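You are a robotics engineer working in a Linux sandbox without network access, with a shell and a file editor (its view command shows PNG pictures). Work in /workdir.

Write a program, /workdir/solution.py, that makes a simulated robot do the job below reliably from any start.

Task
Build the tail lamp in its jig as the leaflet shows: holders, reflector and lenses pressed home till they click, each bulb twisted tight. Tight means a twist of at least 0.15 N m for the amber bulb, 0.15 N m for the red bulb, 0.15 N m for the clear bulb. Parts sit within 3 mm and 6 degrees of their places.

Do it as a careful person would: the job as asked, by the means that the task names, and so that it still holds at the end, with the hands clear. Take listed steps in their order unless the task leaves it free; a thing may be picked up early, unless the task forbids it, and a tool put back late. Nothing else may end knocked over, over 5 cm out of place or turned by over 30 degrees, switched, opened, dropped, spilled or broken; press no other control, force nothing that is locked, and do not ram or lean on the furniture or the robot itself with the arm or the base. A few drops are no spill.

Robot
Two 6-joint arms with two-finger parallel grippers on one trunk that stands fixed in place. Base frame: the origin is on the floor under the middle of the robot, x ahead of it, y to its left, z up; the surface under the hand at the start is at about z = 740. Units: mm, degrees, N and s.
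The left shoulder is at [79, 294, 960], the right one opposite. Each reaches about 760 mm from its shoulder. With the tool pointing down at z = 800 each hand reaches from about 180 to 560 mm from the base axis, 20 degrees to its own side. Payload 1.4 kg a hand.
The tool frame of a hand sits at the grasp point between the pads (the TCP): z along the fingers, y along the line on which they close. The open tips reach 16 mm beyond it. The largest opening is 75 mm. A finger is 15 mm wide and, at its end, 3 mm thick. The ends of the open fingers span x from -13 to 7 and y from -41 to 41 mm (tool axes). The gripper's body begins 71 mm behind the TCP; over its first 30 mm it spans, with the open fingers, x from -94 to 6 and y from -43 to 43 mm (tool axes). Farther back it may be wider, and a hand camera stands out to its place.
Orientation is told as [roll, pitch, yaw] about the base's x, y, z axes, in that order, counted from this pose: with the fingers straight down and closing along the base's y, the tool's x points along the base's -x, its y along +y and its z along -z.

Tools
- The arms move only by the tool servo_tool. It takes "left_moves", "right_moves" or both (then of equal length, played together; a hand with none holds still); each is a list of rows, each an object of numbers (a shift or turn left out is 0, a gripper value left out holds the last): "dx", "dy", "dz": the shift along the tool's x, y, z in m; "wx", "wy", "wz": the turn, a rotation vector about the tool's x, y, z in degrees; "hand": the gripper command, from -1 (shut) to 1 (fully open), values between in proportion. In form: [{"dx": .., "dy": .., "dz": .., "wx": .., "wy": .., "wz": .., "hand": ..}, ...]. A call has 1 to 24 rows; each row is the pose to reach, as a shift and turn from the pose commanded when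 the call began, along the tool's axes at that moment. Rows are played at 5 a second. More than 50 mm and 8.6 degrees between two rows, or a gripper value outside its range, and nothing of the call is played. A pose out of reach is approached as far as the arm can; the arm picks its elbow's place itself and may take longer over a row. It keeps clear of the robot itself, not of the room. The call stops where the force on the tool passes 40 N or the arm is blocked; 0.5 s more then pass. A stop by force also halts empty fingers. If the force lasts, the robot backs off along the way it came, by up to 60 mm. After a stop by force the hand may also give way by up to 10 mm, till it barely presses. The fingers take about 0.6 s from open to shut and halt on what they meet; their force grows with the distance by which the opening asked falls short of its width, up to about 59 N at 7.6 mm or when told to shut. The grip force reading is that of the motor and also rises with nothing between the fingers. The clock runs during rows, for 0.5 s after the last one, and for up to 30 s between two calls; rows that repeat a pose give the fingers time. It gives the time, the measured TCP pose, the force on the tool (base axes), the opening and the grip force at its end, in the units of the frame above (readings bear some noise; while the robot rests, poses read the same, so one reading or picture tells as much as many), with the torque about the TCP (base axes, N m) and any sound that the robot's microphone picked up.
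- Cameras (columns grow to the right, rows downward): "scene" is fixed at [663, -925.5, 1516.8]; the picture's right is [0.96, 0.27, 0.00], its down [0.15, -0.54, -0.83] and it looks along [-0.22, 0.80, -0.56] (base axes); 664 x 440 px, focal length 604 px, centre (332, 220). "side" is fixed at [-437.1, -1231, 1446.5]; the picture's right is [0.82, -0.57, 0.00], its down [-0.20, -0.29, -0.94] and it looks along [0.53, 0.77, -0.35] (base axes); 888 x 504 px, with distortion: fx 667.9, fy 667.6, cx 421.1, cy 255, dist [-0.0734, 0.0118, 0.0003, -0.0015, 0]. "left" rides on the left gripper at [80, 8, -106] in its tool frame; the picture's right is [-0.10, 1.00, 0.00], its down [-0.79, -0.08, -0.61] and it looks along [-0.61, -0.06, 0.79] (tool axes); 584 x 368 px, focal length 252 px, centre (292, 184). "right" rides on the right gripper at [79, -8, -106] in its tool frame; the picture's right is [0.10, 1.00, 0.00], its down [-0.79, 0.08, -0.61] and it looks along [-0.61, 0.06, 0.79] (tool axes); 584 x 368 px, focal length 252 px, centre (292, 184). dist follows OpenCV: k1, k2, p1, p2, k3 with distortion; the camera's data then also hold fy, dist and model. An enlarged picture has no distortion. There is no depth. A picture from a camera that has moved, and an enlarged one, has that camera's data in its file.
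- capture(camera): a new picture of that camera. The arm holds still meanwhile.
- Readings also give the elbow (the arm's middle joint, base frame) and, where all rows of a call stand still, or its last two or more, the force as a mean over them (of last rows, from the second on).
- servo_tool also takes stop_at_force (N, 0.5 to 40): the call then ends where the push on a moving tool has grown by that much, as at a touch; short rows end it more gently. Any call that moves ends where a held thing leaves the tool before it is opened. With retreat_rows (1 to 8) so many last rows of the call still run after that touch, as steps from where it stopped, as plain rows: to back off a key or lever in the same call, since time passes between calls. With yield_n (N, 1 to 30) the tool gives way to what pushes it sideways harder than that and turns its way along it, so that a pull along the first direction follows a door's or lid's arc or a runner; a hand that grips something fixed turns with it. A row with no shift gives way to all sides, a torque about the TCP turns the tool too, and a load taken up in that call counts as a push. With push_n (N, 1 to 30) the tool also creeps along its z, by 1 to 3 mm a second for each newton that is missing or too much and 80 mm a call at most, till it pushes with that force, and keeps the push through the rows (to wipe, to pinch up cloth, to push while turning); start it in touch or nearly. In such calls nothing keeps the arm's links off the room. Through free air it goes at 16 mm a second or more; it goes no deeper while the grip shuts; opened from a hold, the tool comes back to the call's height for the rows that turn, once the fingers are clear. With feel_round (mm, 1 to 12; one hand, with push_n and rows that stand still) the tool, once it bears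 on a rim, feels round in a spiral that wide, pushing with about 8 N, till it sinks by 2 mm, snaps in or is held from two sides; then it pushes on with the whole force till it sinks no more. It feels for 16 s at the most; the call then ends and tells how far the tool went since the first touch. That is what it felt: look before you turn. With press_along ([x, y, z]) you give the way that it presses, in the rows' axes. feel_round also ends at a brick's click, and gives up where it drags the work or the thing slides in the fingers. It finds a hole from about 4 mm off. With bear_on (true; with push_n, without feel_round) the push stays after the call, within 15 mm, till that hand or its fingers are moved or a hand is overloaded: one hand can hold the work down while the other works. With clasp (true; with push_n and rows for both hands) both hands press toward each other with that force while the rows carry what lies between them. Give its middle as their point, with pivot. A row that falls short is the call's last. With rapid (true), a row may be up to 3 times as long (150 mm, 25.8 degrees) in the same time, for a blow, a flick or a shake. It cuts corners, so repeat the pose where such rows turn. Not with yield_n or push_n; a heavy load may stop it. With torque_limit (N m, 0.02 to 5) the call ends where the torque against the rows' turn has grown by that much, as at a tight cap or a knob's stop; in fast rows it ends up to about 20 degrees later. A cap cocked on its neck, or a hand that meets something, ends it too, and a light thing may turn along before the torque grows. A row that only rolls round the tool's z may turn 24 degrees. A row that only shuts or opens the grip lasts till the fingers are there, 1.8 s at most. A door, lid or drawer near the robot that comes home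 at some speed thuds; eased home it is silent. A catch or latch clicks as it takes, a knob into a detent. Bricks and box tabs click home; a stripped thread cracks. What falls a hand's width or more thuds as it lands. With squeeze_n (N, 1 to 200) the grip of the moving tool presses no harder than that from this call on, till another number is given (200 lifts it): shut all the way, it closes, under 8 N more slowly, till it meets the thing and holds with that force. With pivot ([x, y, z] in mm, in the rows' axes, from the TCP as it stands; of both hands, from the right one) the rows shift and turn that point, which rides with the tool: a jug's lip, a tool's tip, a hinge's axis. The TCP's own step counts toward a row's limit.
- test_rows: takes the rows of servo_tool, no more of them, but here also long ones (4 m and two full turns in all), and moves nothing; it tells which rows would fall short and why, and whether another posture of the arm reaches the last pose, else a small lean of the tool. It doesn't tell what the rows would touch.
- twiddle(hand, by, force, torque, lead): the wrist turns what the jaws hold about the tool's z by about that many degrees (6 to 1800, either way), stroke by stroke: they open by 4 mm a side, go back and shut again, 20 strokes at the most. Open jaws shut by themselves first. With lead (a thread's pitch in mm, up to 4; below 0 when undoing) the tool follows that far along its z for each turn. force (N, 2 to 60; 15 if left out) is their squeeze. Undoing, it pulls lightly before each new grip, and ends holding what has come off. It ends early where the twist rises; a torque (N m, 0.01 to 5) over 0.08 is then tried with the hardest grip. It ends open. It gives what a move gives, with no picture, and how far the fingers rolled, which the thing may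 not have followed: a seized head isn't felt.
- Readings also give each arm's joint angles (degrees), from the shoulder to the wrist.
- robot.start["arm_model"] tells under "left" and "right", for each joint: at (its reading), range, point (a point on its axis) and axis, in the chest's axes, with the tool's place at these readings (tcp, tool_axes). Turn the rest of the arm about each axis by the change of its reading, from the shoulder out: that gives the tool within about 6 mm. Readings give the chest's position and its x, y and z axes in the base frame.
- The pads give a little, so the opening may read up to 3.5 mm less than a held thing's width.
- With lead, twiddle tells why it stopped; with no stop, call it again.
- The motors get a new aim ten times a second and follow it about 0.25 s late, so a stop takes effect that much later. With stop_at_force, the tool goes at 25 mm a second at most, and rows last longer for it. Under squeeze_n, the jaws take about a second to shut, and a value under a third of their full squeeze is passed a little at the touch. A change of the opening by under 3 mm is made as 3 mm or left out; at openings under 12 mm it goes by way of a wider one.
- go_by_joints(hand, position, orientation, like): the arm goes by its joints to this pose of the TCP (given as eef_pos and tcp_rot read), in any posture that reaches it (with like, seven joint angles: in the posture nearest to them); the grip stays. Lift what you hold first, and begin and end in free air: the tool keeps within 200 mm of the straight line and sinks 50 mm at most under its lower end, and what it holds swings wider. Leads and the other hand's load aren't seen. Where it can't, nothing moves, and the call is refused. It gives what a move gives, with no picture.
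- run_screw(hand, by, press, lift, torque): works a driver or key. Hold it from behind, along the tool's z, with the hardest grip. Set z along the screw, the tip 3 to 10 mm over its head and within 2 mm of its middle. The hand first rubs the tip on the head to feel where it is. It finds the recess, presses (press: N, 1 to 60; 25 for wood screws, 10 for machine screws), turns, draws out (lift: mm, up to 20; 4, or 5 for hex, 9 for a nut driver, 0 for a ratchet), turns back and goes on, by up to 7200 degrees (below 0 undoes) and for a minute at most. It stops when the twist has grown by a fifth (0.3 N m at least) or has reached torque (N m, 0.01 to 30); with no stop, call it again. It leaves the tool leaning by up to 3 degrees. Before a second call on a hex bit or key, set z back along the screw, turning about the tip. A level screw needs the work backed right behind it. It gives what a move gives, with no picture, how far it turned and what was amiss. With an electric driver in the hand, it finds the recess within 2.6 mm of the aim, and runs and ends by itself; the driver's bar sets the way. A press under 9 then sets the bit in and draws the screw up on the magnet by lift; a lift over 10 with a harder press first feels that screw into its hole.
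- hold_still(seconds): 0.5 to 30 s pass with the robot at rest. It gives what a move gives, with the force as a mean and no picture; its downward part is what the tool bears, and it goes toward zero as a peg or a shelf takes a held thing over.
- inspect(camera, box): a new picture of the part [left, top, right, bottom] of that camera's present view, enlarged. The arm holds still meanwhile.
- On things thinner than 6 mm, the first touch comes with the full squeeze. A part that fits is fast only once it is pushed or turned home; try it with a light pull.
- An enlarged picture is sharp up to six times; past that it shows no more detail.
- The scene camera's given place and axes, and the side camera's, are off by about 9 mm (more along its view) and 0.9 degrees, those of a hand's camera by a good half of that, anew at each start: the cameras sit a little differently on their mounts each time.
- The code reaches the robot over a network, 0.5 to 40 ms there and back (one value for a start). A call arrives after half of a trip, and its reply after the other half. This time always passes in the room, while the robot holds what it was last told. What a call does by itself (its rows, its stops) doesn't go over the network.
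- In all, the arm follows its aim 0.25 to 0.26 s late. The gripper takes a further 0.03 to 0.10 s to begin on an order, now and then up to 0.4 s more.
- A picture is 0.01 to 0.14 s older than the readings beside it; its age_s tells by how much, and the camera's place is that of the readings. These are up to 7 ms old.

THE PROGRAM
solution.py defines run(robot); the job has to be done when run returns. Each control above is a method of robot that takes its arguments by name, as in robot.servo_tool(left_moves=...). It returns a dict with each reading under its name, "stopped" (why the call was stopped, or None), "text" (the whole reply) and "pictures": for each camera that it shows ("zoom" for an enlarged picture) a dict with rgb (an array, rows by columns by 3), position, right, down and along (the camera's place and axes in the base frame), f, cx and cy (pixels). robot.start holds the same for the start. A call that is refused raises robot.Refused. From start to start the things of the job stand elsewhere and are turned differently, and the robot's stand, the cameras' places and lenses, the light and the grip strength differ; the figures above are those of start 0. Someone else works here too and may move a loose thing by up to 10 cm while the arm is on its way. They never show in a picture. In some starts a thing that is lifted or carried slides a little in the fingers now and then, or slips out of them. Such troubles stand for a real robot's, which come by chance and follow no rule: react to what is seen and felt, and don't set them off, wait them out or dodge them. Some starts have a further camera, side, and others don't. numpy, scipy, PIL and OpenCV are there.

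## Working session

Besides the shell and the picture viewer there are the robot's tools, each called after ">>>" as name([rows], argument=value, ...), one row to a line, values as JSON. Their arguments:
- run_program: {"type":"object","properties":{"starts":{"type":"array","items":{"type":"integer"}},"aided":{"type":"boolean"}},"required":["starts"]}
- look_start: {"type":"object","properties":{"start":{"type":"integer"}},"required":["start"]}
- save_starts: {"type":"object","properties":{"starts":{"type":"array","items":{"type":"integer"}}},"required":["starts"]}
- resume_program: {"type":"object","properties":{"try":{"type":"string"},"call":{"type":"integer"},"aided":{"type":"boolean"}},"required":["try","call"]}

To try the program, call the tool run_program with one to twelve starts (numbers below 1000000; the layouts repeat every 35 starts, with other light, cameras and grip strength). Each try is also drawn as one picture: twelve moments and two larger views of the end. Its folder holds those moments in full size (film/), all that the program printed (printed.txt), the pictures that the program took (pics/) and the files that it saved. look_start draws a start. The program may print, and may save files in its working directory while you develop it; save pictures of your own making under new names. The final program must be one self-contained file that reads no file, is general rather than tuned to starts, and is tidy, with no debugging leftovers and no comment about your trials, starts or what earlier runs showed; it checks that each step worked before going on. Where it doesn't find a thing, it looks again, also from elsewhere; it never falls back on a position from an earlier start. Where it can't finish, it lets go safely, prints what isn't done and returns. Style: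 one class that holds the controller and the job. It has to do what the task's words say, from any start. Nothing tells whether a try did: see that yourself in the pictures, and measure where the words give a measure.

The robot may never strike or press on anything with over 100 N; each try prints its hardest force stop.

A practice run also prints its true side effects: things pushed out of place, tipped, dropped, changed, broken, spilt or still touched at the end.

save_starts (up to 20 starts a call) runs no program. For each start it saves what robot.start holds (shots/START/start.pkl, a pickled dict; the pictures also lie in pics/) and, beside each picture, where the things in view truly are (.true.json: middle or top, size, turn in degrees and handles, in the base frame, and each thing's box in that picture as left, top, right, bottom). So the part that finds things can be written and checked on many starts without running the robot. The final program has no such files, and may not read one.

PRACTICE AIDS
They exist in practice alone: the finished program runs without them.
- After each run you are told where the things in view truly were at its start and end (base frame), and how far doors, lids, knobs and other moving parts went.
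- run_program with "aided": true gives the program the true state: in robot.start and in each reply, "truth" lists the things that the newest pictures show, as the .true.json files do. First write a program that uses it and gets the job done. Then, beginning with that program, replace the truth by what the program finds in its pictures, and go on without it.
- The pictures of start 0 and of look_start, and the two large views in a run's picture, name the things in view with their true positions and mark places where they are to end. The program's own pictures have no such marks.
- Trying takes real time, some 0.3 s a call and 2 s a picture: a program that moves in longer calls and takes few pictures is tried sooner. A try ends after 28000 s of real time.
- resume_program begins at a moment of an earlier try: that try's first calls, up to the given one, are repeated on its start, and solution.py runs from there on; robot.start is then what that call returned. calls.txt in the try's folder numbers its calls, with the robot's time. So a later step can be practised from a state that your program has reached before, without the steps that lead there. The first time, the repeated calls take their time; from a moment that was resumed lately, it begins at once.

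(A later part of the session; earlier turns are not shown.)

```bash
cd /workdir; cat src/15_things.py src/20_arms.py
```

```text
# ---------------------------------------------------------------- colours and things

# Ranges of log(red / green), log(blue / green) and log(brightness), all against the bench top.
COLOURS = {
    "brown": ((.12, .55), (-.4, .15), (-2.2, -.45)),
    "black": ((-.2, .1), (-.05, .5), (-4, -.7)),
    "wood": ((.1, .4), (-.6, -.12), (-1, .4)),
    "white": ((-.15, .05), (.07, .4), (-.6, 1)),
    "pale": ((-.15, .1), (-.15, .3), (-.5, 1)),
    "green": ((-2, -.25), (-1.2, .1), (-2.5, .5)),
    "blue": ((-2, -.15), (.35, 2), (-2.5, .5)),
    "yellow": ((0, .3), (-4, -.62), (-2, .6)),
    "amber": ((.33, .8), (-4, -.62), (-2, .6)),
    "red": ((.58, 3), (-.25, .6), (-2.5, .5)),
    "clear": ((-.2, .04), (.06, .3), (-.65, 1)),
    "metal": ((-.2, .1), (.03, .3), (-1, 1)),
    "amber glass": ((.09, .65), (-1.6, -.085), (-1.3, .6)),
    "red glass": ((.1, 1.6), (-.09, .2), (-1.6, .5)),
    "clear glass": ((-.2, .02), (.03, .3), (-.7, 1)),
}


# How the parts go in, in the leaflet's order: the heights over its seat at which a part clears its neighbours,
# clears the rim and catches, its play to the sides, the gap that the jaws have room to open by, the most that
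# it is pressed with, and by how many degrees it may lie askew between the open jaws.
FITS = {"housing": Record(hover=40, entry=11, catch=0, play=3.6, gap=JAW_GAP, press=0, skew=0),
        "holder": Record(hover=40, entry=12, catch=6, play=3.2, gap=2.6, press=27, skew=24),
        "bulb": Record(hover=40, entry=12, catch=0, play=2.4, gap=JAW_GAP, press=0, skew=26),
        "reflector": Record(hover=34, entry=4, catch=1, play=2, gap=3, press=33, skew=24),
        "lens": Record(hover=72, entry=6, catch=1, play=2, gap=3, press=33, skew=14)}


def alike(one, other):
    """Whether two colours can be taken for each other."""
    return all(a[0] < b[1] - .05 and b[0] < a[1] - .05 for a, b in zip(COLOURS[one], COLOURS[other]))


def make_thing(kind, colour, shape, symmetry, tilts=(0,), falls=()):
    """symmetry tells in how many turns about its z it looks the same; 0 stands for round.

    It rests at one of the tilts, or after a fall at one of the falls."""
    corners = np.vstack([body.corners for body in shape.solids])
    middle = (corners.min(0) + corners.max(0)) / 2
    rests = []
    for tilt in tilts + falls:
        T = turn(1, tilt) @ shift(*-middle)
        rests.append(shift(z=-apply(T, corners)[:, 2].min()) @ T)
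    return Record(kind=kind, colour=colour, shape=shape, symmetry=symmetry, rests=rests[:len(tilts)], all_rests=rests,
                  corners=corners, middle=middle, radius=norm(corners - middle, axis=1).max(),
                  T=None, home=False, aside=False, tries=0)


def make_grasps(thing, hold, width, leans, floor=-np.inf, cost=0., seats=True):
    """The ways to grip a thing.  Each has the tool's poses in the thing's axes for all turns that don't show.

    The hold's origin comes between the pads, which close along its y.  Coming from above, the fingers
    stay higher on the thing than floor.  A grasp is worse for seating where the hand's camera sees a
    bulb's base hidden behind its globe."""
    turns = turn(2, np.linspace(0, 360, thing.symmetry or 24, endpoint=False))
    grasps = []
    for lean in leans:
        G = hold @ turn(1, lean) @ pose(axes=DOWN) @ shift(*-PAD)
        if abs(lean) < 75:
            G = shift(z=max(floor - apply(G, hand_points(width)[:36])[:, 2].min(), 0)) @ G
        grasps.append(Record(poses=turns @ G, point=hold[:3, 3], width=width, lean=lean,
                             cost=cost + (thing.kind in ("reflector", "lens")) * (lean / 30) ** 2 * seats,
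                             seating=4 * (thing.kind == "bulb" and 12 < lean < 60) if seats else 999))
    return grasps


def list_things():
    things = {"jig": make_thing("jig", "brown", jig_shape(), 1),
              "leaflet": make_thing("leaflet", "white", leaflet_shape(), 1),
              "board": make_thing("board", "wood", board_shape(), 1),
              "housing": make_thing("housing", "black", housing_shape(), 1)}
    for colour in LAMP_COLOURS:
        things[colour + " lens"] = make_thing("lens", colour + " glass", lens_shape(colour), 4)
    for colour in HOLDER_COLOURS:
        things[colour + " holder"] = make_thing("holder", colour, holder_shape(colour), 0, (0, 101.6, 88), (180,))
    things["reflector"] = make_thing("reflector", "red", reflector_shape(), 2)
    for colour in LAMP_COLOURS:
        things[colour + " bulb"] = make_thing("bulb", colour, bulb_shape(colour), 0, (81,))
    # The holds that can't seat a part serve to bring it nearer: by a socket's walls, by the ends, by the upper edge.
    holds = {"housing": [(shift(x, 0, 10) @ turn(2, spin), 57.6, range(-36, 37, 12), 2.5, abs(x) / 30)
                         for x in (0, -30, 30) for spin in (0, 180)]
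                        + [(shift(x, 0, 20) @ turn(2, spin), 47.5, (-54, -48, -36), DECK - .5, 6, False)
                           for x in SOCKET_X[1:] for spin in (90, -90)],
             "holder": [(shift(z=25), 25.6, range(-120, 121, 6), 19)]
                       + [(shift(z=15) @ turn(0, s), HOLDER_TOP, [0], -np.inf, 5, False) for s in (90, -90)],
             "bulb": [(shift(z=GLOBE_Z), 2 * GLOBE_R, range(-96, 97, 6))]
                     + [(shift(z=23.5) @ turn(0, s), 47, [0], -np.inf, 5, False) for s in (90, -90)],
             "reflector": [(shift(z=10), 45.6, range(-48, 49, 12), 5.3),
                           (shift(z=10) @ turn(2, 90), 30, range(-48, 49, 12), 5.3, .3)],
             "lens": [(shift(z=38), 56, range(-48, 49, 12)), (shift(-12, 0, 46), 56, (-60, -54, -48), 0, 3, False)]}
    for name, thing in things.items():
        thing.name = name
        thing.grasps = [grasp for hold in holds.get(thing.kind, ()) for grasp in make_grasps(thing, *hold)]
    return things


def askew(thing, point, degrees):
    """A thing's pose when it is turned on the spot about one of its points."""
    spot = shift(*apply(thing.T, point))
    return spot @ turn(2, degrees) @ inv(spot) @ thing.T


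def middle_of(thing):
    return apply(thing.T, thing.middle)


def painted(view, thing, T):
    """For each of a thing's colours, the pixels that would show it."""
    labels, names, eye = np.zeros(view.size[::-1], np.uint8), [None], apply(inv(T), view.T[:3, 3])
    patches = [p for p in thing.shape.patches if p.colour and (hasattr(p, "planes") or eye[2] > p.corners[0, 2])]
    to_camera = inv(view.T) @ T
    for patch in sorted(patches, key=lambda p: round(p.corners.mean(0) @ T[2, :3], 2)):
        if patch.colour not in names:
            names.append(patch.colour)
        fill(labels, project(view, apply(to_camera, patch.corners)), names.index(patch.colour))
    return {name: labels == k for k, name in enumerate(names) if name}


def covered(view, T, points):
    """The pixels behind the hull of those points that lie before the camera."""
    area, X = np.zeros(view.size[::-1], np.uint8), apply(inv(view.T) @ T, points)
    if (X[:, 2] > 20).any():
        fill(area, project(view, X[X[:, 2] > 20]))
    return area > 0


def grown(mask, by):
    return cv2.dilate(mask.astype(np.uint8), np.ones((2 * by + 1, 2 * by + 1), np.uint8)) > 0


class TailLampJob:
    """The controller of both arms and the job."""

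    def __init__(self, robot):
        self.robot, self.reading = robot, robot.start
        self.chest = np.array(robot.start["chest position"], float)
        self.shoulder = {h: self.chest + np.r_[robot.start["arm_model"][h]["point"][0][:2], 0] for h in SIDE}
        self.joint_offset = {h: np.zeros(6) for h in SIDE}
        self.arm_offset = {h: np.zeros(3) for h in SIDE}
        self.mount = {h: camera_mount(h) for h in SIDE}
        self.wanted = {h: self.read_pose(h) for h in SIDE}
        self.commanded = dict(self.wanted)
        self.sense = {h: np.zeros(6) for h in SIDE}
        self.tint = {h: np.ones(3) for h in SIDE}
        self.held = {h: None for h in SIDE}
        self.rounds = {h: 0 for h in SIDE}
        self.heard, self.taken, self.failed = [], [], []
        self.sightings, self.solved = [], np.zeros(30)
        self.things = list_things()
        self.jig, self.housing = self.things["jig"], self.things["housing"]

    # ------------------------------------------------------------ kinematics

    def links(self, hand, q):
        """arm_links for the true arm at the motors' angles q."""
        return arm_links(hand, self.shoulder[hand] + self.arm_offset[hand], q + self.joint_offset[hand])

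    def joints_for(self, hand, T):
        """The motors' angles that put the tool truly at the poses T."""
        return arm_joints(hand, self.shoulder[hand] + self.arm_offset[hand], T) - self.joint_offset[hand]

    def bulk(self, hand, T, points):
        """Points of the hand and points round the wrist at the true tool poses T."""
        _, _, end, wrist = self.links(hand, self.joints_for(hand, T))
        centre = T[..., :3, 3] - T[..., :3, :3] @ WRIST_TO_TCP
        balls = np.stack([end, centre, centre - 50 * wrist[..., 0], centre + 55 * wrist[..., 0]], -2)
        balls = balls[..., None, :] + 42 * np.vstack([np.eye(3), -np.eye(3)])
        return np.concatenate([apply(T, points), balls.reshape(T.shape[:-2] + (24, 3))], -2)

    def margin(self, hand, T):
        """About how many degrees the arm keeps from its joints' ends and its trunk at the true tool poses T."""
        q = self.joints_for(hand, T)
        inside = np.minimum(q - JOINT_LOW, JOINT_HIGH - q).min(-1)
        stretch = q[..., 2] + self.joint_offset[hand][2] - JOINT_LOW[2] + 4
        x, y, z = np.moveaxis(self.bulk(hand, T, HAND_CORNERS) - self.chest, -1, 0)
        trunk = np.minimum.reduce([np.maximum(x - 161, z + 99), np.maximum(x - 145, np.abs(y) - 15),
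                                   np.maximum(np.hypot(x - 60, np.abs(y) - 300) - 73, z - 84)]).min(-1)
        return np.minimum.reduce([inside, stretch, trunk / 2.5 + 2])

    def read_pose(self, hand):
        axes = Rotation.from_euler("xyz", self.reading[hand + "_tcp_rot"], degrees=True).as_matrix()
        return pose(self.reading[hand + "_eef_pos"], axes @ DOWN)

    def true_pose(self, hand, T):
        return self.links(hand, arm_joints(hand, self.shoulder[hand], T))[0]

    def motor_pose(self, hand, T):
        return arm_links(hand, self.shoulder[hand], self.joints_for(hand, T))[0]

    def tool(self, hand):
        """Where the tool truly is."""
        return self.true_pose(hand, self.read_pose(hand))

    def aim(self, hand):
        """Where the tool is truly meant to be."""
        return self.true_pose(hand, self.wanted[hand])

    def width(self, hand):
        return self.reading[hand + "_width"]

    def force(self, hand):
        return np.array(self.reading[hand + "_wrist_force"])

    def height(self, hand):
        """How high the tool is; the arm bends under a load, which the motors don't tell."""
        return self.tool(hand)[2, 3] + FLEX * self.force(hand)[2]

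    # ------------------------------------------------------------ moving

    def call(self, name, **arguments):
        reply = getattr(self.robot, name)(**arguments)
        if "clock" in reply:
            self.reading = reply
            self.heard += [line for line in reply["text"].splitlines() if line.startswith("heard")]
        return reply

    def play(self, hand, path, opening=None, rest=0, stride=40., load=0, **options):
        """Moves through the true tool poses of a path.  Gives the reason if it was stopped.

        Each joint is commanded ahead by the angle that its friction holds it back, and by the angle
        that it gives when the pads bear straight down with the load."""
        shoulder, wanted = self.shoulder[hand], self.wanted[hand]
        poses = subdivide(wanted, [self.motor_pose(hand, T) for T in path], stride, 7.2)
        ahead, q = [], arm_joints(hand, shoulder, wanted)
        for T in poses:
            q, before = arm_joints(hand, shoulder, T), q
            self.sense[hand] = np.clip(self.sense[hand] + (q - before) / .04, -1, 1)
            heights = (arm_links(hand, shoulder, q + np.eye(7, 6) / 100)[0] @ np.r_[PAD, 1])[:, 2]
            torques = load * np.degrees(heights[6] - heights[:6]) / 10
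            ahead.append(arm_links(hand, shoulder, q + friction(q) * self.sense[hand] + torques / STIFFNESS)[0])
        ahead = subdivide(self.commanded[hand], ahead, 49, 8.5)
        ahead += (ahead or [self.commanded[hand]])[-1:] * rest
        self.wanted[hand], stopped = (poses or [wanted])[-1], None
        for first in range(0, len(ahead), 24):
            rows = self.rows(hand, ahead[first:first + 24], opening)
            reply = self.call("servo_tool", **{hand + "_moves": rows}, **options)
            self.commanded[hand] = ahead[first:first + 24][-1]
            stopped = reply["stopped"] or ("out of reach" if "out of reach" in reply["text"] else None)
            if stopped:
                break
        if stopped:
            self.take_stock(hand, slack=True)
        return stopped

    def rows(self, hand, poses, opening=None):
        steps = between(self.commanded[hand], np.array(poses)) * (.001, .001, .001, 1, 1, 1)
        for before, spin in zip(steps[:, 3:], steps[1:, 3:]):
            if norm(spin - before) > 180:
                spin -= 360 * unit(spin)
        grip = {} if opening is None else {"hand": float(np.clip(2 * opening / FULL_OPEN - 1, -1, 1))}
        return [dict(zip(("dx", "dy", "dz", "wx", "wy", "wz"), d), **grip) for d in steps.tolist()]

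    def in_reach(self, hand, path):
        """Asks the robot whether it can follow a path of true tool poses."""
        poses = self.motor_pose(hand, np.array(path)[::-(len(path) // 25 + 1)][::-1])
        return "fall short" not in self.call("test_rows", **{hand + "_moves": self.rows(hand, poses)})["text"]

    def take_stock(self, hand, slack=False):
        """Goes on from where the arm has come to rest, in free air or after a stop."""
        self.wanted[hand] = self.read_pose(hand)
        self.sense[hand] = self.sense[hand] * (not slack)
        q = arm_joints(hand, self.shoulder[hand], self.wanted[hand])
        self.commanded[hand] = arm_links(hand, self.shoulder[hand], q + friction(q) * self.sense[hand])[0]

    def joint_path(self, hand, start, goal):
        a, b = self.joints_for(hand, start), self.joints_for(hand, goal)
        d = between(start, goal)
        n = int(max(np.abs(b - a).max() / 7, norm(d[3:]) / 7, norm(d[:3]) / 34)) + 1
        return self.links(hand, a + (b - a) * np.arange(1, n + 1)[:, None] / n)[0]

    # ------------------------------------------------------------ pictures

    def picture(self, hand, points=None, pad=1.15):
        """A picture from a hand's camera, enlarged to the given points if there are any."""
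        self.take_stock(hand)
        shown = self.robot.start["pictures"][hand]
        size = np.array(shown["rgb"].shape[1::-1])
        box = None
        if points is not None:
            whole = Record(f=shown["f"], centre=np.array([shown["cx"], shown["cy"]]))
            u = np.clip(project(whole, apply(inv(self.tool(hand) @ self.mount[hand]), points)), 0, size)
            half = size / 2 * max((np.ptp(u, axis=0) / size).max() * pad, .2)
            if half[0] < .45 * size[0]:
                middle = np.clip((u.min(0) + u.max(0)) / 2, half, size - half)
                box = [int(v) for v in np.r_[middle - half, middle + half].round()]
        if box:
            shot = self.call("inspect", camera=hand, box=box)["pictures"]["zoom"]
        else:
            shot = self.call("capture", camera=hand)["pictures"][hand]
        return self.make_view(hand, shot, self.width(hand))

    def make_view(self, hand, shot, width):
        axes = Rotation.from_matrix(np.array([shot["right"], shot["down"], shot["along"]]).T).as_matrix()
        rgb = np.asarray(shot["rgb"])
        view = Record(hand=hand, rgb=rgb, f=shot["f"], centre=np.array([shot["cx"], shot["cy"]]) - .5,
                      size=np.array(rgb.shape[1::-1]), width=width, colours={},
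                      smooth=cv2.GaussianBlur(rgb.astype(np.float32), (0, 0), .6 + shot["f"] / 2000),
                      joints=arm_joints(hand, self.shoulder[hand], pose(shot["position"], axes) @ inv(camera_mount(hand))))
        self.place_view(view)
        return view

    def place_view(self, view):
        """Sets a view's camera pose and the mask of the hand itself from the present calibration."""
        view.T = self.links(view.hand, view.joints)[0] @ self.mount[view.hand]
        mask, to_camera = np.zeros(view.size[::-1], np.uint8), inv(self.mount[view.hand])
        sections = ((16.5, -5, 3.2), (1, -19, 6.2), (-11, -30, 8.5), (-45, -70, 23.5), (-66, -90, 25))
        for s in (-1, 1):
            for pair in zip(sections, sections[1:]):
                corners = [(x, s * (view.width / 2 + y), z) for z, back, thick in pair
                           for x, y in ((back, 0), (6.5, 0), (6.5, thick))]
                fill(mask, project(view, apply(to_camera, corners)))
        fill(mask, project(view, apply(to_camera, np.vstack([rect(50, 63, z, -43) for z in (-62, -100)]))))
        grow = 2 * int(1.5 + view.f / 250) + 1
        view.mask = cv2.dilate(mask, np.ones((grow, grow), np.uint8)) > 0

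    def viewpoint(self, hand, point, distance, yaw, pitch, roll=0, raised=16):
        """The tool pose that puts a point so many degrees above the middle of the picture."""
        axes = about(2, yaw) @ about(1, pitch) @ about(0, roll) @ DOWN
        sight = self.mount[hand] @ turn(0, raised) @ (0, 0, distance, 1)
        return pose(point - axes @ sight[:3], axes)
```

```bash
cd /workdir; cat src/30_sight.py src/40_room.py
```

```text
    # ------------------------------------------------------------ finding things

    def colour_map(self, view, colour):
        """How surely each pixel has a colour, from 0 to 1."""
        if not view.colours:
            log = np.log((view.smooth + 5) / self.tint[view.hand]).astype(np.float32)
            view.colours[None] = (log[..., 0] - log[..., 1], log[..., 2] - log[..., 1], log.mean(2))
        if colour not in view.colours:
            inside = [np.minimum(value - low, high - value) / soft + .5
                      for value, (low, high), soft in zip(view.colours[None], COLOURS[colour], (.04, .04, .25))]
            view.colours[colour] = np.clip(np.minimum.reduce(inside), 0, 1)
        return view.colours[colour]

    def balance(self, view):
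        """Takes the bench top's colour from a picture that shows mostly the bench."""
        seen = view.smooth[~view.mask] + 5
        seen = seen[seen.sum(1) > np.percentile(seen.sum(1), 35)]
        self.tint[view.hand] = np.median(seen, axis=0)
        view.colours.clear()

    def known(self, *but):
        return [t for t in self.things.values()
                if t.T is not None and all(t is not other for other in but + tuple(self.held.values()))]

    def support(self, thing, spot):
        """The height of what a thing at this spot stands on."""
        height = BENCH_Z
        if thing.kind not in ("jig", "board", "leaflet"):
            for other in self.known(thing):
                if other.kind in ("jig", "board", "housing"):
                    base = other.shape.solids[0].corners
                    if (np.abs(apply(inv(other.T), np.r_[spot[:2], other.T[2, 3]])[:2]) < base.max(0)[:2]).all():
                        height = max(height, apply(other.T, base)[:, 2].max())
        return height

    def blind(self, view, thing):
        """The pixels that tell nothing about a thing: the hand, other things and all but the bench."""
        out = view.mask.copy()
        if thing is not self.jig:
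            out |= ~covered(view, self.jig.T, [(x, y, z) for x in np.linspace(*BENCH_X, 25)
                                               for y in np.linspace(*BENCH_Y, 25) for z in (-JIG_TOP, 30)])
        for other in self.known(thing):
            if other.kind == "leaflet":
                out |= grown(covered(view, other.T, other.shape.edges[:, :3]), int(view.f / 40))
            elif apply(inv(view.T) @ other.T, other.corners)[:, 2].min() > 20:
                for colour, area in painted(view, other, other.T).items():
                    if colour not in ("brown", "wood", "black") or alike(colour, thing.colour):
                        out |= grown(area, int(1.5 + view.f / 250))
        return out

    def blobs(self, view, thing, blind):
        """Patches of a thing's colour as (promise, pixel), the likeliest first."""
        found = ((self.colour_map(view, thing.colour) > .5) & ~blind).astype(np.uint8)
        found = cv2.morphologyEx(found, cv2.MORPH_OPEN, np.ones((3, 3), np.uint8))
        found = cv2.morphologyEx(found, cv2.MORPH_CLOSE, np.ones((5, 5), np.uint8))
        _, _, stats, centres = cv2.connectedComponentsWithStats(found)
        out = []
        for k in np.argsort(-stats[1:, cv2.CC_STAT_AREA])[:10] + 1:
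            spot = on_plane(view, centres[k], BENCH_Z + thing.rests[0][2, 3] + thing.middle[2])
            outline = pixels(view, shift(*spot[:2], BENCH_Z) @ thing.rests[0], thing.corners)
            ratio = stats[k, cv2.CC_STAT_AREA] / max(cv2.contourArea(cv2.convexHull(outline.astype(np.float32))), 1)
            distance = norm(spot - view.T[:3, 3])
            if ratio > .1 and distance < 900:
                out.append((min(ratio / .7, 1, 1.5 / ratio) / (distance + 300), centres[k]))
        return sorted(out, key=lambda blob: -blob[0])

    def match(self, view, thing, pixel, blind, again=2):
        """The few resting poses near a pixel that cover a thing's colours best."""
        height = apply(thing.rests[0], thing.middle)[2]
        floor = self.support(thing, on_plane(view, pixel, BENCH_Z + 5 + height))
        spot = on_plane(view, pixel, floor + height)
        scale = 24 * apply(inv(view.T), spot)[2] / (thing.radius * view.f)
        warp = np.c_[scale * np.eye(2), 56 - scale * np.asarray(pixel)]
        small = Record(T=view.T, f=view.f * scale, centre=(view.centre - pixel) * scale + 38, size=np.array([76, 76]))
        evidence, tried = {}, []
        for colour in {p.colour for p in thing.shape.patches} & set(COLOURS):
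            vote = ((2 * self.colour_map(view, colour) - .9) * ~blind).astype(np.float32)
            evidence[colour] = cv2.warpAffine(cv2.GaussianBlur(vote, (0, 0), max(.4 / scale, .3)), warp, (112, 112))
        for r, rest in enumerate(thing.rests):
            upright = abs(rest[2, 2]) > .9
            span = 360 if not upright else 360 / thing.symmetry if thing.symmetry else 1
            for yaw in np.arange(0, span, 15 if thing.radius < 60 else 6):
                T = shift(*spot[:2], floor) @ turn(2, yaw) @ rest
                score = sum(cv2.matchTemplate(evidence[colour], area.astype(np.float32), cv2.TM_CCORR)
                            for colour, area in painted(small, thing, T).items() if colour in evidence)
                _, best, _, corner = cv2.minMaxLoc(score)
                moved = on_plane(view, pixel + (np.array(corner) - 18) / scale, spot[2])
                tried.append((best, r, shift(*(moved - spot)) @ T))
        tried.sort(key=lambda entry: -entry[0])
        chosen = [tried[0][1:]]
        for score, r, T in tried:
            same = [other for k, other in chosen if k == r]
            if score > .75 * tried[0][0] and len(same) < 3 and all(self.apart(thing, T, U)[1] > 40 for U in same):
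                chosen.append((r, T))
        better = pixels(view, chosen[0][1], thing.middle)
        if again and norm(better - pixel) * scale > (2 if thing.radius > 60 else 8):
            return self.match(view, thing, better, blind, again - 1)
        return [T for _, T in chosen]

    @staticmethod
    def apart(thing, A, B):
        """The distance and the angle between two poses of a thing, but for turns that don't show."""
        distance = norm(apply(A, thing.middle) - apply(B, thing.middle))
        if not thing.symmetry:
            return distance, angle_between(A[:3, 2], B[:3, 2])
        return distance, min(norm(between(A @ turn(2, 360 * k / thing.symmetry), B)[3:])
                             for k in range(thing.symmetry))

    @staticmethod
    def spread(thing, T, across, up, tilt, yaw):
        """The covariance of a thing's pose from deviations of its middle in the base's axes."""
        J = carried(pose(thing.middle, T[:3, :3].T))
        return J @ np.diag(np.square([across, across, up, tilt, tilt, yaw])) @ J.T

    def agreement(self, view, thing, T, blind):
        """How well the colours agree with a thing at T, from 0 to 1, and how much of it shows."""
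        X = apply(inv(view.T) @ T, thing.corners)
        outline = project(view, X).astype(np.float32)
        size = max(cv2.contourArea(cv2.convexHull(outline)), 1)
        rim = int(np.sqrt(size) / 7) + 2
        low, high = np.clip([outline.min(0) - rim, outline.max(0) + rim + 1], 0, view.size).astype(int)
        if X[:, 2].min() < 20 or (high - low).min() < 4:
            return 0., 0.
        window = np.s_[low[1]:high[1], low[0]:high[0]]
        areas = painted(Record(T=view.T, f=view.f, centre=view.centre - low, size=high - low), thing, T)
        whole, open_ = np.logical_or.reduce(list(areas.values())), ~blind[window]
        right = sum((self.colour_map(view, colour)[window] if colour in COLOURS else area)[area & open_].sum()
                    for colour, area in areas.items())
        spilt = self.colour_map(view, thing.colour)[window][grown(whole, rim) & ~grown(whole, 1) & open_].sum()
        shown = (whole & open_).sum()
        return right / (shown + spilt + 1), min(shown / size, 1.)

    def settle(self, view, thing, T, slack=1.):
        """Fits a thing that rests at about T."""
        depth = max(apply(inv(view.T) @ T, thing.middle)[2], 50)
        T = shift(z=self.support(thing, apply(T, thing.middle)) - apply(T, thing.corners)[:, 2].min()) @ T
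        return fit_edges(view, thing.shape, T, self.spread(thing, T, 15, slack, slack, 15),
                         max(thing.radius / 14, 3.5) * view.f / depth, view.mask)

    def find(self, thing, views, near=None, slack=1., tries=5):
        """The fit of a thing that agrees best with these views, if need be within 120 mm of a pose."""
        blinds, fits = [self.blind(view, thing) for view in views], []
        spot = None if near is None else apply(near, thing.middle)
        blobs = [(promise, k, pixel) for k, view in enumerate(views)
                 for promise, pixel in self.blobs(view, thing, blinds[k])
                 if near is None or norm(on_plane(view, pixel, spot[2]) - spot) < 120 + thing.radius]
        guesses = [(k, T) for _, k, pixel in sorted(blobs, key=lambda blob: -blob[0])[:tries]
                   for T in self.match(views[k], thing, pixel, blinds[k])]
        for k, T in guesses + [(0, near)] * (near is not None):
            fit = self.settle(views[k], thing, T, slack)
            if fit:
                colour, shown = np.array([self.agreement(v, thing, fit.T, b) for v, b in zip(views, blinds)]).T
                fit.colour, fit.view = colour @ shown / max(shown.sum(), .7), views[k]
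                fit.quality = fit.colour * fit.found
                fits.append(fit)
        return max(fits, key=lambda fit: fit.quality * np.sqrt(fit.hits.sum()), default=None)

    def find_leaflet(self, views):
        """Finds the leaflet's lower edge, beyond the jig, in a plan of the bench made from the views."""
        leaflet, edge = self.things["leaflet"], np.inf
        slope = leaflet.corners[:, 2].max() / leaflet.corners[:, 1].max()
        x, y = np.meshgrid(np.arange(-480, 481, 4.), np.arange(20, 441, 4.))
        strip = np.full((17, 121), -1, np.float32)
        strip[9:, 8:-8] = 1
        frames = [self.jig.T @ shift(z=-JIG_TOP) @ turn(2, yaw) for yaw in range(-24, 25, 2)]
        for _ in range(2):
            tried = []
            for frame in frames:
                votes = np.zeros(x.shape, np.float32)
                for view in views:
                    X = apply(inv(view.T) @ frame, np.stack([x, y, slope * np.clip(y - edge, 0, 40)], -1))
                    vote = ((2 * self.colour_map(view, "white") - 1) * ~view.mask).astype(np.float32)
                    votes += cv2.remap(vote, project(view, X).astype(np.float32), None, cv2.INTER_LINEAR) * (X[..., 2] > 50)
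                _, score, _, (i, j) = cv2.minMaxLoc(cv2.matchTemplate(np.clip(votes, -1, 1), strip, cv2.TM_CCORR))
                tried.append((score, x[0, i + 60], y[j + 9, 0] - 2, frame))
            score, middle, edge, frame = max(tried, key=lambda entry: entry[0])
            frames = [frame]
        if score > .35 * strip.size:
            leaflet.T = frame @ shift(middle, edge)

    # ------------------------------------------------------------ calibration

    def sight_fingers(self, view):
        """Notes where the camera sees its own fingers."""
        hand = view.hand
        tool, J = view.T @ inv(camera_mount(hand)), carried(camera_mount(hand))
        cov, nothing = J @ np.diag(np.square(MOUNT_SPREAD)) @ J.T, np.zeros_like(view.mask)
        starts = [view.T @ shift(x, y, z) @ inv(camera_mount(hand))
                  for x in (-5, 5) for y in (-5, 5) for z in (-10, 0, 10)]
        fits = [fit_edges(view, finger_shape(view.width), tool, cov, view.f / 22, nothing, T) for T in starts]
        fit = max(filter(None, fits), key=lambda fit: fit.found, default=None)
        if fit and fit.found > .5:
            self.note(view, fit, (.6, .6, .6, .5, .5, .5), False)

    def note(self, view, fit, noise, of_jig):
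        """Keeps a sighting of the jig or the fingers for the calibration."""
        cov = inv(fit.information + 1e-6 * np.eye(6)) + np.diag(np.square(noise))
        self.sightings.append(Record(hand=view.hand, joints=view.joints, seen=inv(view.T) @ fit.T, of_jig=of_jig,
                                     weight=np.linalg.cholesky(inv(cov)).T))
        self.calibrate()
        self.place_view(view)

    def calibrate(self):
        """Solves for both arms' joint offsets and shifts, their cameras' seats and the jig's place."""
        def arm(hand, x):
            """Fifteen unknowns make an arm; it is nearly true at a usual pose before its shoulder."""
            shoulder = self.shoulder[hand]
            usual = pose(shoulder + (280, 0, -100), DOWN)
            bent = arm_links(hand, shoulder, arm_joints(hand, shoulder, usual) + x[..., :6])[0]
            return x[..., :6], x[..., 12:] + (usual - bent)[..., :3, 3], camera_mount(hand) @ step(x[..., 6:12])

        def jig_at(x):
            return shift(z=BENCH_Z + JIG_TOP) @ step(x[..., [0, 1, 0, 0, 0, 2]] * (1, 1, 0, 0, 0, 1))

        def misses(X):
            out = [X[:, :30] / np.tile(np.r_[JOINT_SPREAD, MOUNT_SPREAD, 3, 3, 3], 2), (X[:, 30:] - x[30:]) / 200]
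            for k, hand in enumerate(SIDE):
                joints, offset, mount = arm(hand, X[:, 15 * k:15 * k + 15])
                for s in (s for s in self.sightings if s.hand == hand):
                    tool = arm_links(hand, self.shoulder[hand] + offset, s.joints + joints)[0]
                    miss = between(mount @ s.seen, inv(tool) @ jig_at(X[:, 30:]) if s.of_jig else np.eye(4)) @ s.weight.T
                    out.append(miss / (1 + miss[0] @ miss[0] / 40) ** .5)
            return np.hstack(out)

        jig = np.eye(4) if self.jig.T is None else self.jig.T
        x = np.r_[self.solved, jig[:2, 3], np.degrees(np.arctan2(jig[1, 0], jig[0, 0]))]
        for _ in range(20):
            m = misses(x + np.vstack([np.zeros(33), 1e-4 * np.eye(33)]))
            change = np.linalg.lstsq((m[1:] - m[0]).T / 1e-4, -m[0], rcond=None)[0]
            x = x + change
            if np.abs(change).max() < .02:
                break
        self.solved = x[:30]
        for k, hand in enumerate(SIDE):
            self.joint_offset[hand], self.arm_offset[hand], self.mount[hand] = arm(hand, x[15 * k:15 * k + 15])
        if self.jig.T is not None:
            self.jig.T = jig_at(x[30:])

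    # ------------------------------------------------------------ keeping clear

    def relief(self, *but, floor=0):
        """Height maps of the bench and all that stands on it, by how many mm they are widened."""
        heights = np.full(MAP_CELLS, BENCH_Z + floor, np.float32)
        for thing in self.known(*but):
            for body in thing.shape.solids:
                corners = apply(thing.T, body.corners)
                cells = (corners[:, :2] - MAP_CORNER) / CELL
                area = np.zeros(MAP_CELLS, np.uint8)
                fill(area, cells[:, ::-1] - .5)
                i, j = np.nonzero(area)
                top = corners[:, 2].max()
                if thing.kind == "leaflet":
                    depth = apply(inv(thing.T), np.c_[(np.c_[i, j] + .5) * CELL + MAP_CORNER, i * 0 + BENCH_Z])[:, 1]
                    top = BENCH_Z + (top - BENCH_Z) * ramp(depth, -8, body.corners[:, 1].max() - 8)
                heights[i, j] = np.maximum(heights[i, j], top)
        if self.jig.T is not None:
            heights[:, int((self.jig.T[1, 3] - BENCH_X[0] - MAP_CORNER[1]) / CELL):] = 2000
        return {by: cv2.dilate(heights, cv2.getStructuringElement(cv2.MORPH_ELLIPSE, (by + 1, by + 1)))
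                for by in (0, 2, 4, 8, 16)}

    @staticmethod
    def above(heights, points):
        """The least height of each set of points over a height map."""
        return (points[..., 2] - under(heights, points)).min(-1)

    def body_room(self, hand, T, width, relief):
        """How far the gripper's body and the wrist stay above the things and off the other arm."""
        points = hand_points(width)
        P = self.bulk(hand, T, points[points[:, 2] < -30])
        parked = np.maximum(np.maximum(SIDE[hand] * P[..., 1] + 230, P[..., 0] - 400), 940 - P[..., 2]).min(-1)
        return np.minimum(self.above(relief[16], P), parked)

    def path_room(self, hand, T, relief):
        """How far the hand and what it holds stay above the things at the tool poses T."""
        room = np.minimum(self.body_room(hand, T, self.width(hand), relief) - 8,
                          self.above(relief[8], apply(T, hand_points(self.width(hand)))))
        thing = self.held[hand]
        if thing:
            room = np.minimum(room, self.above(relief[8], apply(T @ thing.grip, thing.shape.edges[::7, :3])))
        return room

    def ways(self, hand, goal, floor):
        """Paths to a tool pose: first the clear ones, from the lowest up, then the less clear ones."""
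        start, relief, others = self.aim(hand), self.relief(floor=floor), []
        needed = min(5, self.margin(hand, np.array([start, goal])).min() - .5)
        for pull in (0, 60, -50, 130):
            for level in (0, 80, 95, 110, 130, 170, 230):
                ends = []
                for T in (start, goal):
                    inward = unit(np.r_[self.shoulder[hand][:2] - T[:2, 3], 0])
                    lifted = shift(*pull * inward[:2], max(BENCH_Z + level - T[2, 3], abs(pull) / 3)) @ T
                    ends += [lifted if self.margin(hand, lifted) > needed or not pull else shift(z=lifted[2, 3] - T[2, 3]) @ T]
                path = np.concatenate([ends[:1], self.joint_path(hand, *ends)])
                fine = np.array(subdivide(path[0], path, 12, 4))
                merit = min(self.path_room(hand, fine, relief).min() - 14, 0) + 5 * min(self.margin(hand, fine).min() - needed, 0)
                path = [B for A, B in zip([start, *path], [*path, goal]) if norm(between(A, B)) > .05] or [goal]
                if merit == 0:
                    yield path
                else:
                    others.append((merit - len(others) / 10, path))
        yield from (path for _, path in sorted(others, key=lambda way: -way[0])[:5])

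    def travel(self, hand, goal, opening=None, rest=1):
        """Brings the tool to a pose, with the other arm parked.  Tells whether it got there.

        Where the robot can follow none of the paths, it goes half way and tries anew from there."""
        other, opening = "right" if hand == "left" else "left", None if self.held[hand] else opening
        if norm(self.aim(other)[:3, 3] - self.parking(other)[:3, 3]) > 60 and norm(between(goal, self.parking(hand))) > 1:
            self.travel(other, self.parking(other), rest=0)
        for floor in (LENS_TOP - 10, LENS_TOP + 25, LENS_TOP + 25):
            whole, again = tee(islice(self.ways(hand, goal, floor), 8))
            halves = (path[:len(path) // 2] for path in again if len(path) > 5)
            path = next((path for path in chain(whole, halves) if self.in_reach(hand, path)), None)
            if not path:
                break
            arrives = norm(between(path[-1], goal)) < 1
            if not self.play(hand, path, opening, rest if arrives else 2):
                if arrives:
                    return True
                self.take_stock(hand)
            if self.held[hand] and not self.still_holds(hand):
                return False
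        self.failed += [goal] * 3
        return False

    def parking(self, hand):
        return pose(self.shoulder[hand] + (205, 30 * SIDE[hand], 35), about(1, -9) @ DOWN)

    def look(self, hand, point, distance, points=None, yaw=None, pitch=0, roll=0, opening=None):
        """Looks at a point from as near the wished side as can be reached."""
        radial = np.degrees(np.arctan2(*(point - self.shoulder[hand])[1::-1]))
        yaw = radial if yaw is None else yaw
        options = [(abs(dy) / 30 + abs(dp) / 15 + dd / 40 + abs(roll - r) / 15,
                    self.viewpoint(hand, point, distance + dd, yaw + dy, pitch + dp, r))
                   for dy in range(-90, 91, 15) for dp in range(-45, 31, 15) for dd in (0, 35, 80, 140, 220)
                   for r in {roll, 0}]
        T = np.array([T for _, T in options])
        margin = self.margin(hand, T)
        cost = (np.array([c for c, _ in options]) + 2 * np.maximum(6 - margin, 0) + 20 * ramp(margin, 3, 0)
                + np.maximum(22 - self.path_room(hand, T, self.relief(floor=LENS_TOP - 10)), 0))
        any(self.travel(hand, T[k], opening, 2) for k in cost.argsort()[:12:4])
        return self.picture(hand, points)
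```

```bash
cd /workdir; cat src/45_plan.py src/50_survey.py
```

```text
    # ------------------------------------------------------------ planning

    def tool_costs(self, hand, T, width, relief):
        """How awkward it is to come down to the tool poses T with the jaws round so wide a thing."""
        cost = np.full(T.shape[:-2], 99.)
        fit = (T[..., 2, 2] < -.42) & (np.abs(T[..., 2, 1]) < .3)
        margin = np.minimum(self.margin(hand, T[fit]), self.margin(hand, shift(z=HOVER) @ T[fit]))
        fit[fit] = margin > -1
        T, margin, opening = T[fit], margin[margin > -1], min(width + 2 * JAW_GAP, FULL_OPEN)
        if len(T):
            points = hand_points(opening)
            fingers, body = apply(T, points[points[:, 2] > -30]), apply(T, points[points[:, 2] < -30])
            cost[fit] = (2 * ramp(margin, 16, 4) + 20 * ramp(margin, 4, -1)
                         + (angle_between(T[:, :3, 2], (0, 0, -1)) / 30) ** 2 + 15 * np.abs(T[:, 2, 1])
                         + sum(weight * ramp(self.above(relief[by], fingers), 1, -4)
                               for by, weight in ((0, 25), (2, 6), (4, 2), (8, 1)))
                         + 25 * ramp(self.above(relief[4], body), 6, -4)
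                         + 6 * ramp(self.body_room(hand, T, opening, relief), 14, -20)
                         + sum(3 * (norm(T[:, :2, 3] - F[:2, 3], axis=1) < 25) * ramp(norm(T[:, :3, :3] - F[:3, :3], axis=(1, 2)), 1.2, 0)
                               for F in self.failed))
        return cost

    def grasp_costs(self, thing, places, relief):
        """For each place of a thing and each pair of hand and grasp, the least cost and its tool pose."""
        costs, poses = [], []
        for hand in SIDE:
            for grasp in thing.grasps:
                T = places[:, None] @ grasp.poses
                cost = self.tool_costs(hand, T, grasp.width, relief) + grasp.cost
                costs.append(cost.min(1))
                poses.append(T[np.arange(len(T)), cost.argmin(1)])
        return np.stack(costs, 1), np.stack(poses, 1)

    def free_places(self, thing, relief):
        """Resting poses of a thing on the open bench, each well apart from the other things."""
        x, y = np.meshgrid(np.arange(250, 621, 15.), self.jig.T[1, 3] + np.arange(-330, 331, 15.))
        spots = np.c_[x.ravel(), y.ravel(), np.full(x.size, BENCH_Z)]
        clear = cv2.distanceTransform((relief[0] < BENCH_Z + 1).astype(np.uint8), cv2.DIST_L2, 5) * CELL
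        for spot in self.taken:
            spots = spots[norm(spots - spot, axis=1) > 45]
        turns = np.concatenate([turn(2, np.arange(0, 360 / thing.symmetry if thing.symmetry else 1, 15)
                                     if rest[2, 2] > .9 else np.arange(0, 360, 20)) @ rest for rest in thing.rests[:2]])
        places = pose(spots)[:, None] @ turns
        room = under(clear, apply(places, thing.shape.edges[::len(thing.shape.edges) // 60, :3])).min(-1)
        merit = np.minimum(room.max(1), 60) - norm(spots[:, :2] - (400, 0), axis=1) / 15
        chosen = []
        while len(chosen) < 9 and merit.max() > -15:
            k = merit.argmax()
            chosen.append(places[k][room[k] > min(22, room[k].max() - 4)])
            merit[norm(spots - spots[k], axis=1) < 75] = -99
        return np.concatenate(chosen)

    def plan(self, thing):
        """The next move of a thing on the easiest way to its seat; a thing in the way goes aside.

        A thing that is hard to take may be taken askew, which the closing jaws put right, and set down nearer."""
        relief, ways = self.relief(thing), [(hand, grasp) for hand in SIDE for grasp in thing.grasps]
        skews = FITS[thing.kind].skew * np.array([0, -.5, .5, -1, 1])
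        lies = askew(thing, thing.grasps[0].point, skews)
        takes, tools = self.grasp_costs(thing, lies, relief)
        takes += np.where(skews, 6 + np.abs(skews) / 4, 0)[:, None]
        if self.holder_of(thing):
            takes[:] = [0 if self.held[hand] is thing and grasp is thing.grasp else 999 for hand, grasp in ways]
        seat = self.seat(thing)
        (seating,), (seat_tools,) = self.grasp_costs(thing, seat[None], self.relief(*self.loose()) if thing.aside else relief)
        seating += [grasp.seating for _, grasp in ways]
        best, lie = (takes[0] + seating).argmin(), 0
        cost, place, release = (takes[0] + seating)[best] + 999 * thing.aside, seat, seat_tools[best]
        if cost > REGRASP + 3:
            places = self.free_places(thing, relief)
            there, poses = self.grasp_costs(thing, places, relief)
            onward = seating
            for _ in range(3):
                by_bench = there + REGRASP + (there + onward).min(1)[:, None]
                onward = np.minimum(seating, by_bench.min(0))
            total = takes.min(0) + by_bench
            k, way = np.unravel_index(total.argmin(), total.shape)
            if total[k, way] < cost:
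                best, lie, cost, place, release = way, takes[:, way].argmin(), total[k, way], places[k], poses[k, way]
        hand, grasp = ways[best]
        if cost > HOPELESS and self.holder_of(thing):
            return self.anyhow(thing, places[:, :3, 3])
        if cost > HOPELESS:
            hand = min(SIDE, key=lambda hand: norm(middle_of(thing) - self.shoulder[hand]))
        grip = inv(grasp.poses[0]) if self.holder_of(thing) else inv(tools[lie, best]) @ lies[lie]
        return Record(hand=hand, grasp=grasp, grip=grip, skew=skews[lie], release=release, cost=cost, final=place is seat)

    def anyhow(self, thing, spots):
        """The move that puts a held thing on the bench as it hangs, where no resting pose can be reached."""
        hand = self.holder_of(thing)
        T = (pose(spots)[:, None] @ pose(axes=about(2, np.arange(-90, 91, 30)) @ DOWN)).reshape(-1, 4, 4)
        T[:, 2, 3] += BENCH_Z - apply(T @ thing.grip, thing.corners)[..., 2].min(1)
        release = T[self.tool_costs(hand, T, thing.width, self.relief()).argmin()]
        return Record(hand=hand, grasp=thing.grasp, grip=thing.grip, release=release, cost=HOPELESS, final=False)

    def holder_of(self, thing):
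        """The hand that holds a thing, if any."""
        return next((hand for hand in SIDE if self.held[hand] is thing), None)

    def loose(self):
        return [t for t in self.things.values() if t.grasps and not t.home]

    def seat(self, thing):
        """Where a thing is to end."""
        if thing is self.housing:
            return self.jig.T.copy()
        frame = self.housing.T if self.housing.home else self.jig.T
        if thing.kind == "reflector":
            return frame @ shift(REFLECTOR_X, 0, DECK)
        colours = HOLDER_COLOURS if thing.kind == "holder" else LAMP_COLOURS
        height = {"holder": DECK - FLANGE, "bulb": DECK - FLANGE + HOLDER_TOP - BORE, "lens": DECK}[thing.kind]
        return frame @ shift(SOCKET_X[colours.index(thing.name.split()[0])], 0, height)

    # ------------------------------------------------------------ the survey

    def jig_sightings(self, hand):
        return sum(s.of_jig and s.hand == hand for s in self.sightings)

    def sight_jig(self, views):
        """Fits the jig in the best of these views and takes that into the calibration."""
        view, T, reach = views[0], self.jig.T, 8
        if self.jig_sightings(view.hand) < 4:
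            fit = self.find(self.jig, views, slack=6, tries=3)
            if not fit or fit.quality < .3:
                return False
            view, T, reach = fit.view, fit.T, 5
        fit = fit_edges(view, self.jig.shape, T, self.spread(self.jig, T, 10, 10, 4, 4), reach, view.mask)
        if not fit or fit.found < .55 or fit.count < 100:
            return False
        if self.jig.T is None:
            self.jig.T = fit.T
        self.note(view, fit, (.4, .4, .4, .15, .15, .15), True)
        return True

    def overlook(self, hand):
        """Views from high above that cover an arm's side of the bench, each time from other places."""
        s, views, aside = SIDE[hand], [], (0, 1, -1)[self.rounds[hand] % 3]
        self.rounds[hand] += 1
        for x, y, yaw, pitch in ((270, 330, 0, 0), (430, 330, 0, -2), (405, 80, -15, -8), (280, 40, -15, 0)):
            axes = about(2, s * (yaw - 15 * aside)) @ about(1, pitch) @ DOWN
            self.travel(hand, pose((x, s * (y + 40 * aside), 960), axes), 0, 2)
            views.append(self.picture(hand))
        return views

    def get_bearings(self, hand):
        """Calibrates an arm and gives its views of the bench."""
        s, views = SIDE[hand], self.overlook(hand)
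        self.balance(views[1])
        if not self.sight_jig(views) and self.jig.T is None:
            return views
        for view in views:
            self.place_view(view)
        if self.things["leaflet"].T is None:
            self.find_leaflet(views)
        for distance, yaw, pitch, roll in ((330, 0, 15, 0), (290, 45, 10, 0), (250, 10, -15, 20),
                                           (240, -10, 20, -20), (290, -50, 0, 0), (210, -10, 0, 0)):
            view = self.look(hand, self.jig.T[:3, 3], distance, None, s * yaw, pitch, s * roll)
            self.sight_jig([view])
            views.append(view)
        return views

    def survey(self):
        """Calibrates both arms and finds all things.  Tells whether it found the jig."""
        views = []
        for hand in SIDE:
            self.sight_fingers(self.make_view(hand, self.robot.start["pictures"][hand], self.width(hand)))
        for hand in 3 * list(SIDE):
            if self.jig_sightings(hand) < 4:
                views += self.get_bearings(hand)
        if self.jig.T is None:
            return False
        for view in views:
            self.place_view(view)
        self.find_leaflet(views)
        for thing in self.things.values():
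            if thing.kind not in ("jig", "leaflet"):
                self.accept(thing, self.find(thing, views, slack=2), .1)
        return True

    @staticmethod
    def accept(thing, fit, least):
        """Takes a fit as a thing's pose if it is good enough.

        Turns that don't show are left out, and a thing that all but rests is taken to rest."""
        if not fit or fit.quality < least:
            return False
        axes = fit.T[:3, :3]
        if not thing.symmetry:
            x, y, z = axes[:, 2]
            axes = about(2, np.degrees(np.arctan2(y, x))) @ about(1, angle_between((x, y, z), (0, 0, 1)))
        up = max((rest[2, :3] for rest in thing.rests), key=lambda up: up @ axes[2])
        thing.leans = angle_between(up, axes[2]) > (3 if thing.grasps else 15)
        level = step(np.r_[0, 0, 0, np.degrees(np.cross(up, axes[2])) * (not thing.leans)])
        thing.T, thing.quality = pose(apply(fit.T, thing.middle), axes) @ level @ shift(*-thing.middle), fit.quality
        if not thing.grasps:
            thing.T[2, 3] = BENCH_Z
        return True

    def surroundings(self, thing, by):
        return middle_of(thing) + (thing.radius + by) * np.vstack([np.eye(3)[:2], -np.eye(3)[:2], (0, 0, .4), (0, 0, -.4)])

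    def examine(self, thing, view):
        """The best fit of a thing near its last place, resting or leaning."""
        fit = self.find(thing, [view], thing.T, tries=3)
        if fit and fit.quality < .6:
            leaning = self.find(thing, [view], fit.T, slack=8, tries=2)
            if leaning and leaning.quality > 1.15 * fit.quality:
                return leaning
        return fit

    def locate(self, thing):
        """Finds a thing and its neighbours in a close look; searches the bench if it has gone.

        A poor fit will do at last, but never on the lamp, where the hand could take something else for it."""
        for attempt in range(6):
            if attempt > 2:
                thing.rests = thing.all_rests
            if thing.T is None and not self.search(thing):
                return False
            hand, spot = self.plan(thing).hand, middle_of(thing)
            radial = np.degrees(np.arctan2(*(spot - self.shoulder[hand])[1::-1]))
            view = self.look(hand, spot, max(185, 2.1 * thing.radius), self.surroundings(thing, 45),
                             radial + (0, 0, 45, -45, 80, -80)[attempt], 10, opening=FULL_OPEN)
            fit = self.examine(thing, view)
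            on_lamp = fit and self.support(thing, apply(fit.T, thing.middle)) > BENCH_Z + BOARD_TOP + 5
            if self.accept(thing, fit, .45 if on_lamp else .35 if attempt < 3 else .2):
                if norm(middle_of(thing) - spot) < 35:
                    for other in self.loose():
                        if other is not thing and other.T is not None and norm(middle_of(other) - spot) < 75:
                            self.accept(other, self.find(other, [view], other.T, tries=2), .4)
                    return True
            elif not self.accept(thing, self.find(thing, [self.picture(hand)], thing.T, slack=2), .15) or attempt == 3:
                thing.T = None if attempt % 2 else thing.T
        return False

    def search(self, thing):
        """Looks over the whole bench for a thing."""
        views = []
        for hand in SIDE:
            views += self.overlook(hand)
            if self.accept(thing, self.find(thing, views, slack=2), .4):
                return True
        return self.accept(thing, self.find(thing, views, slack=4, tries=10), .1)
```

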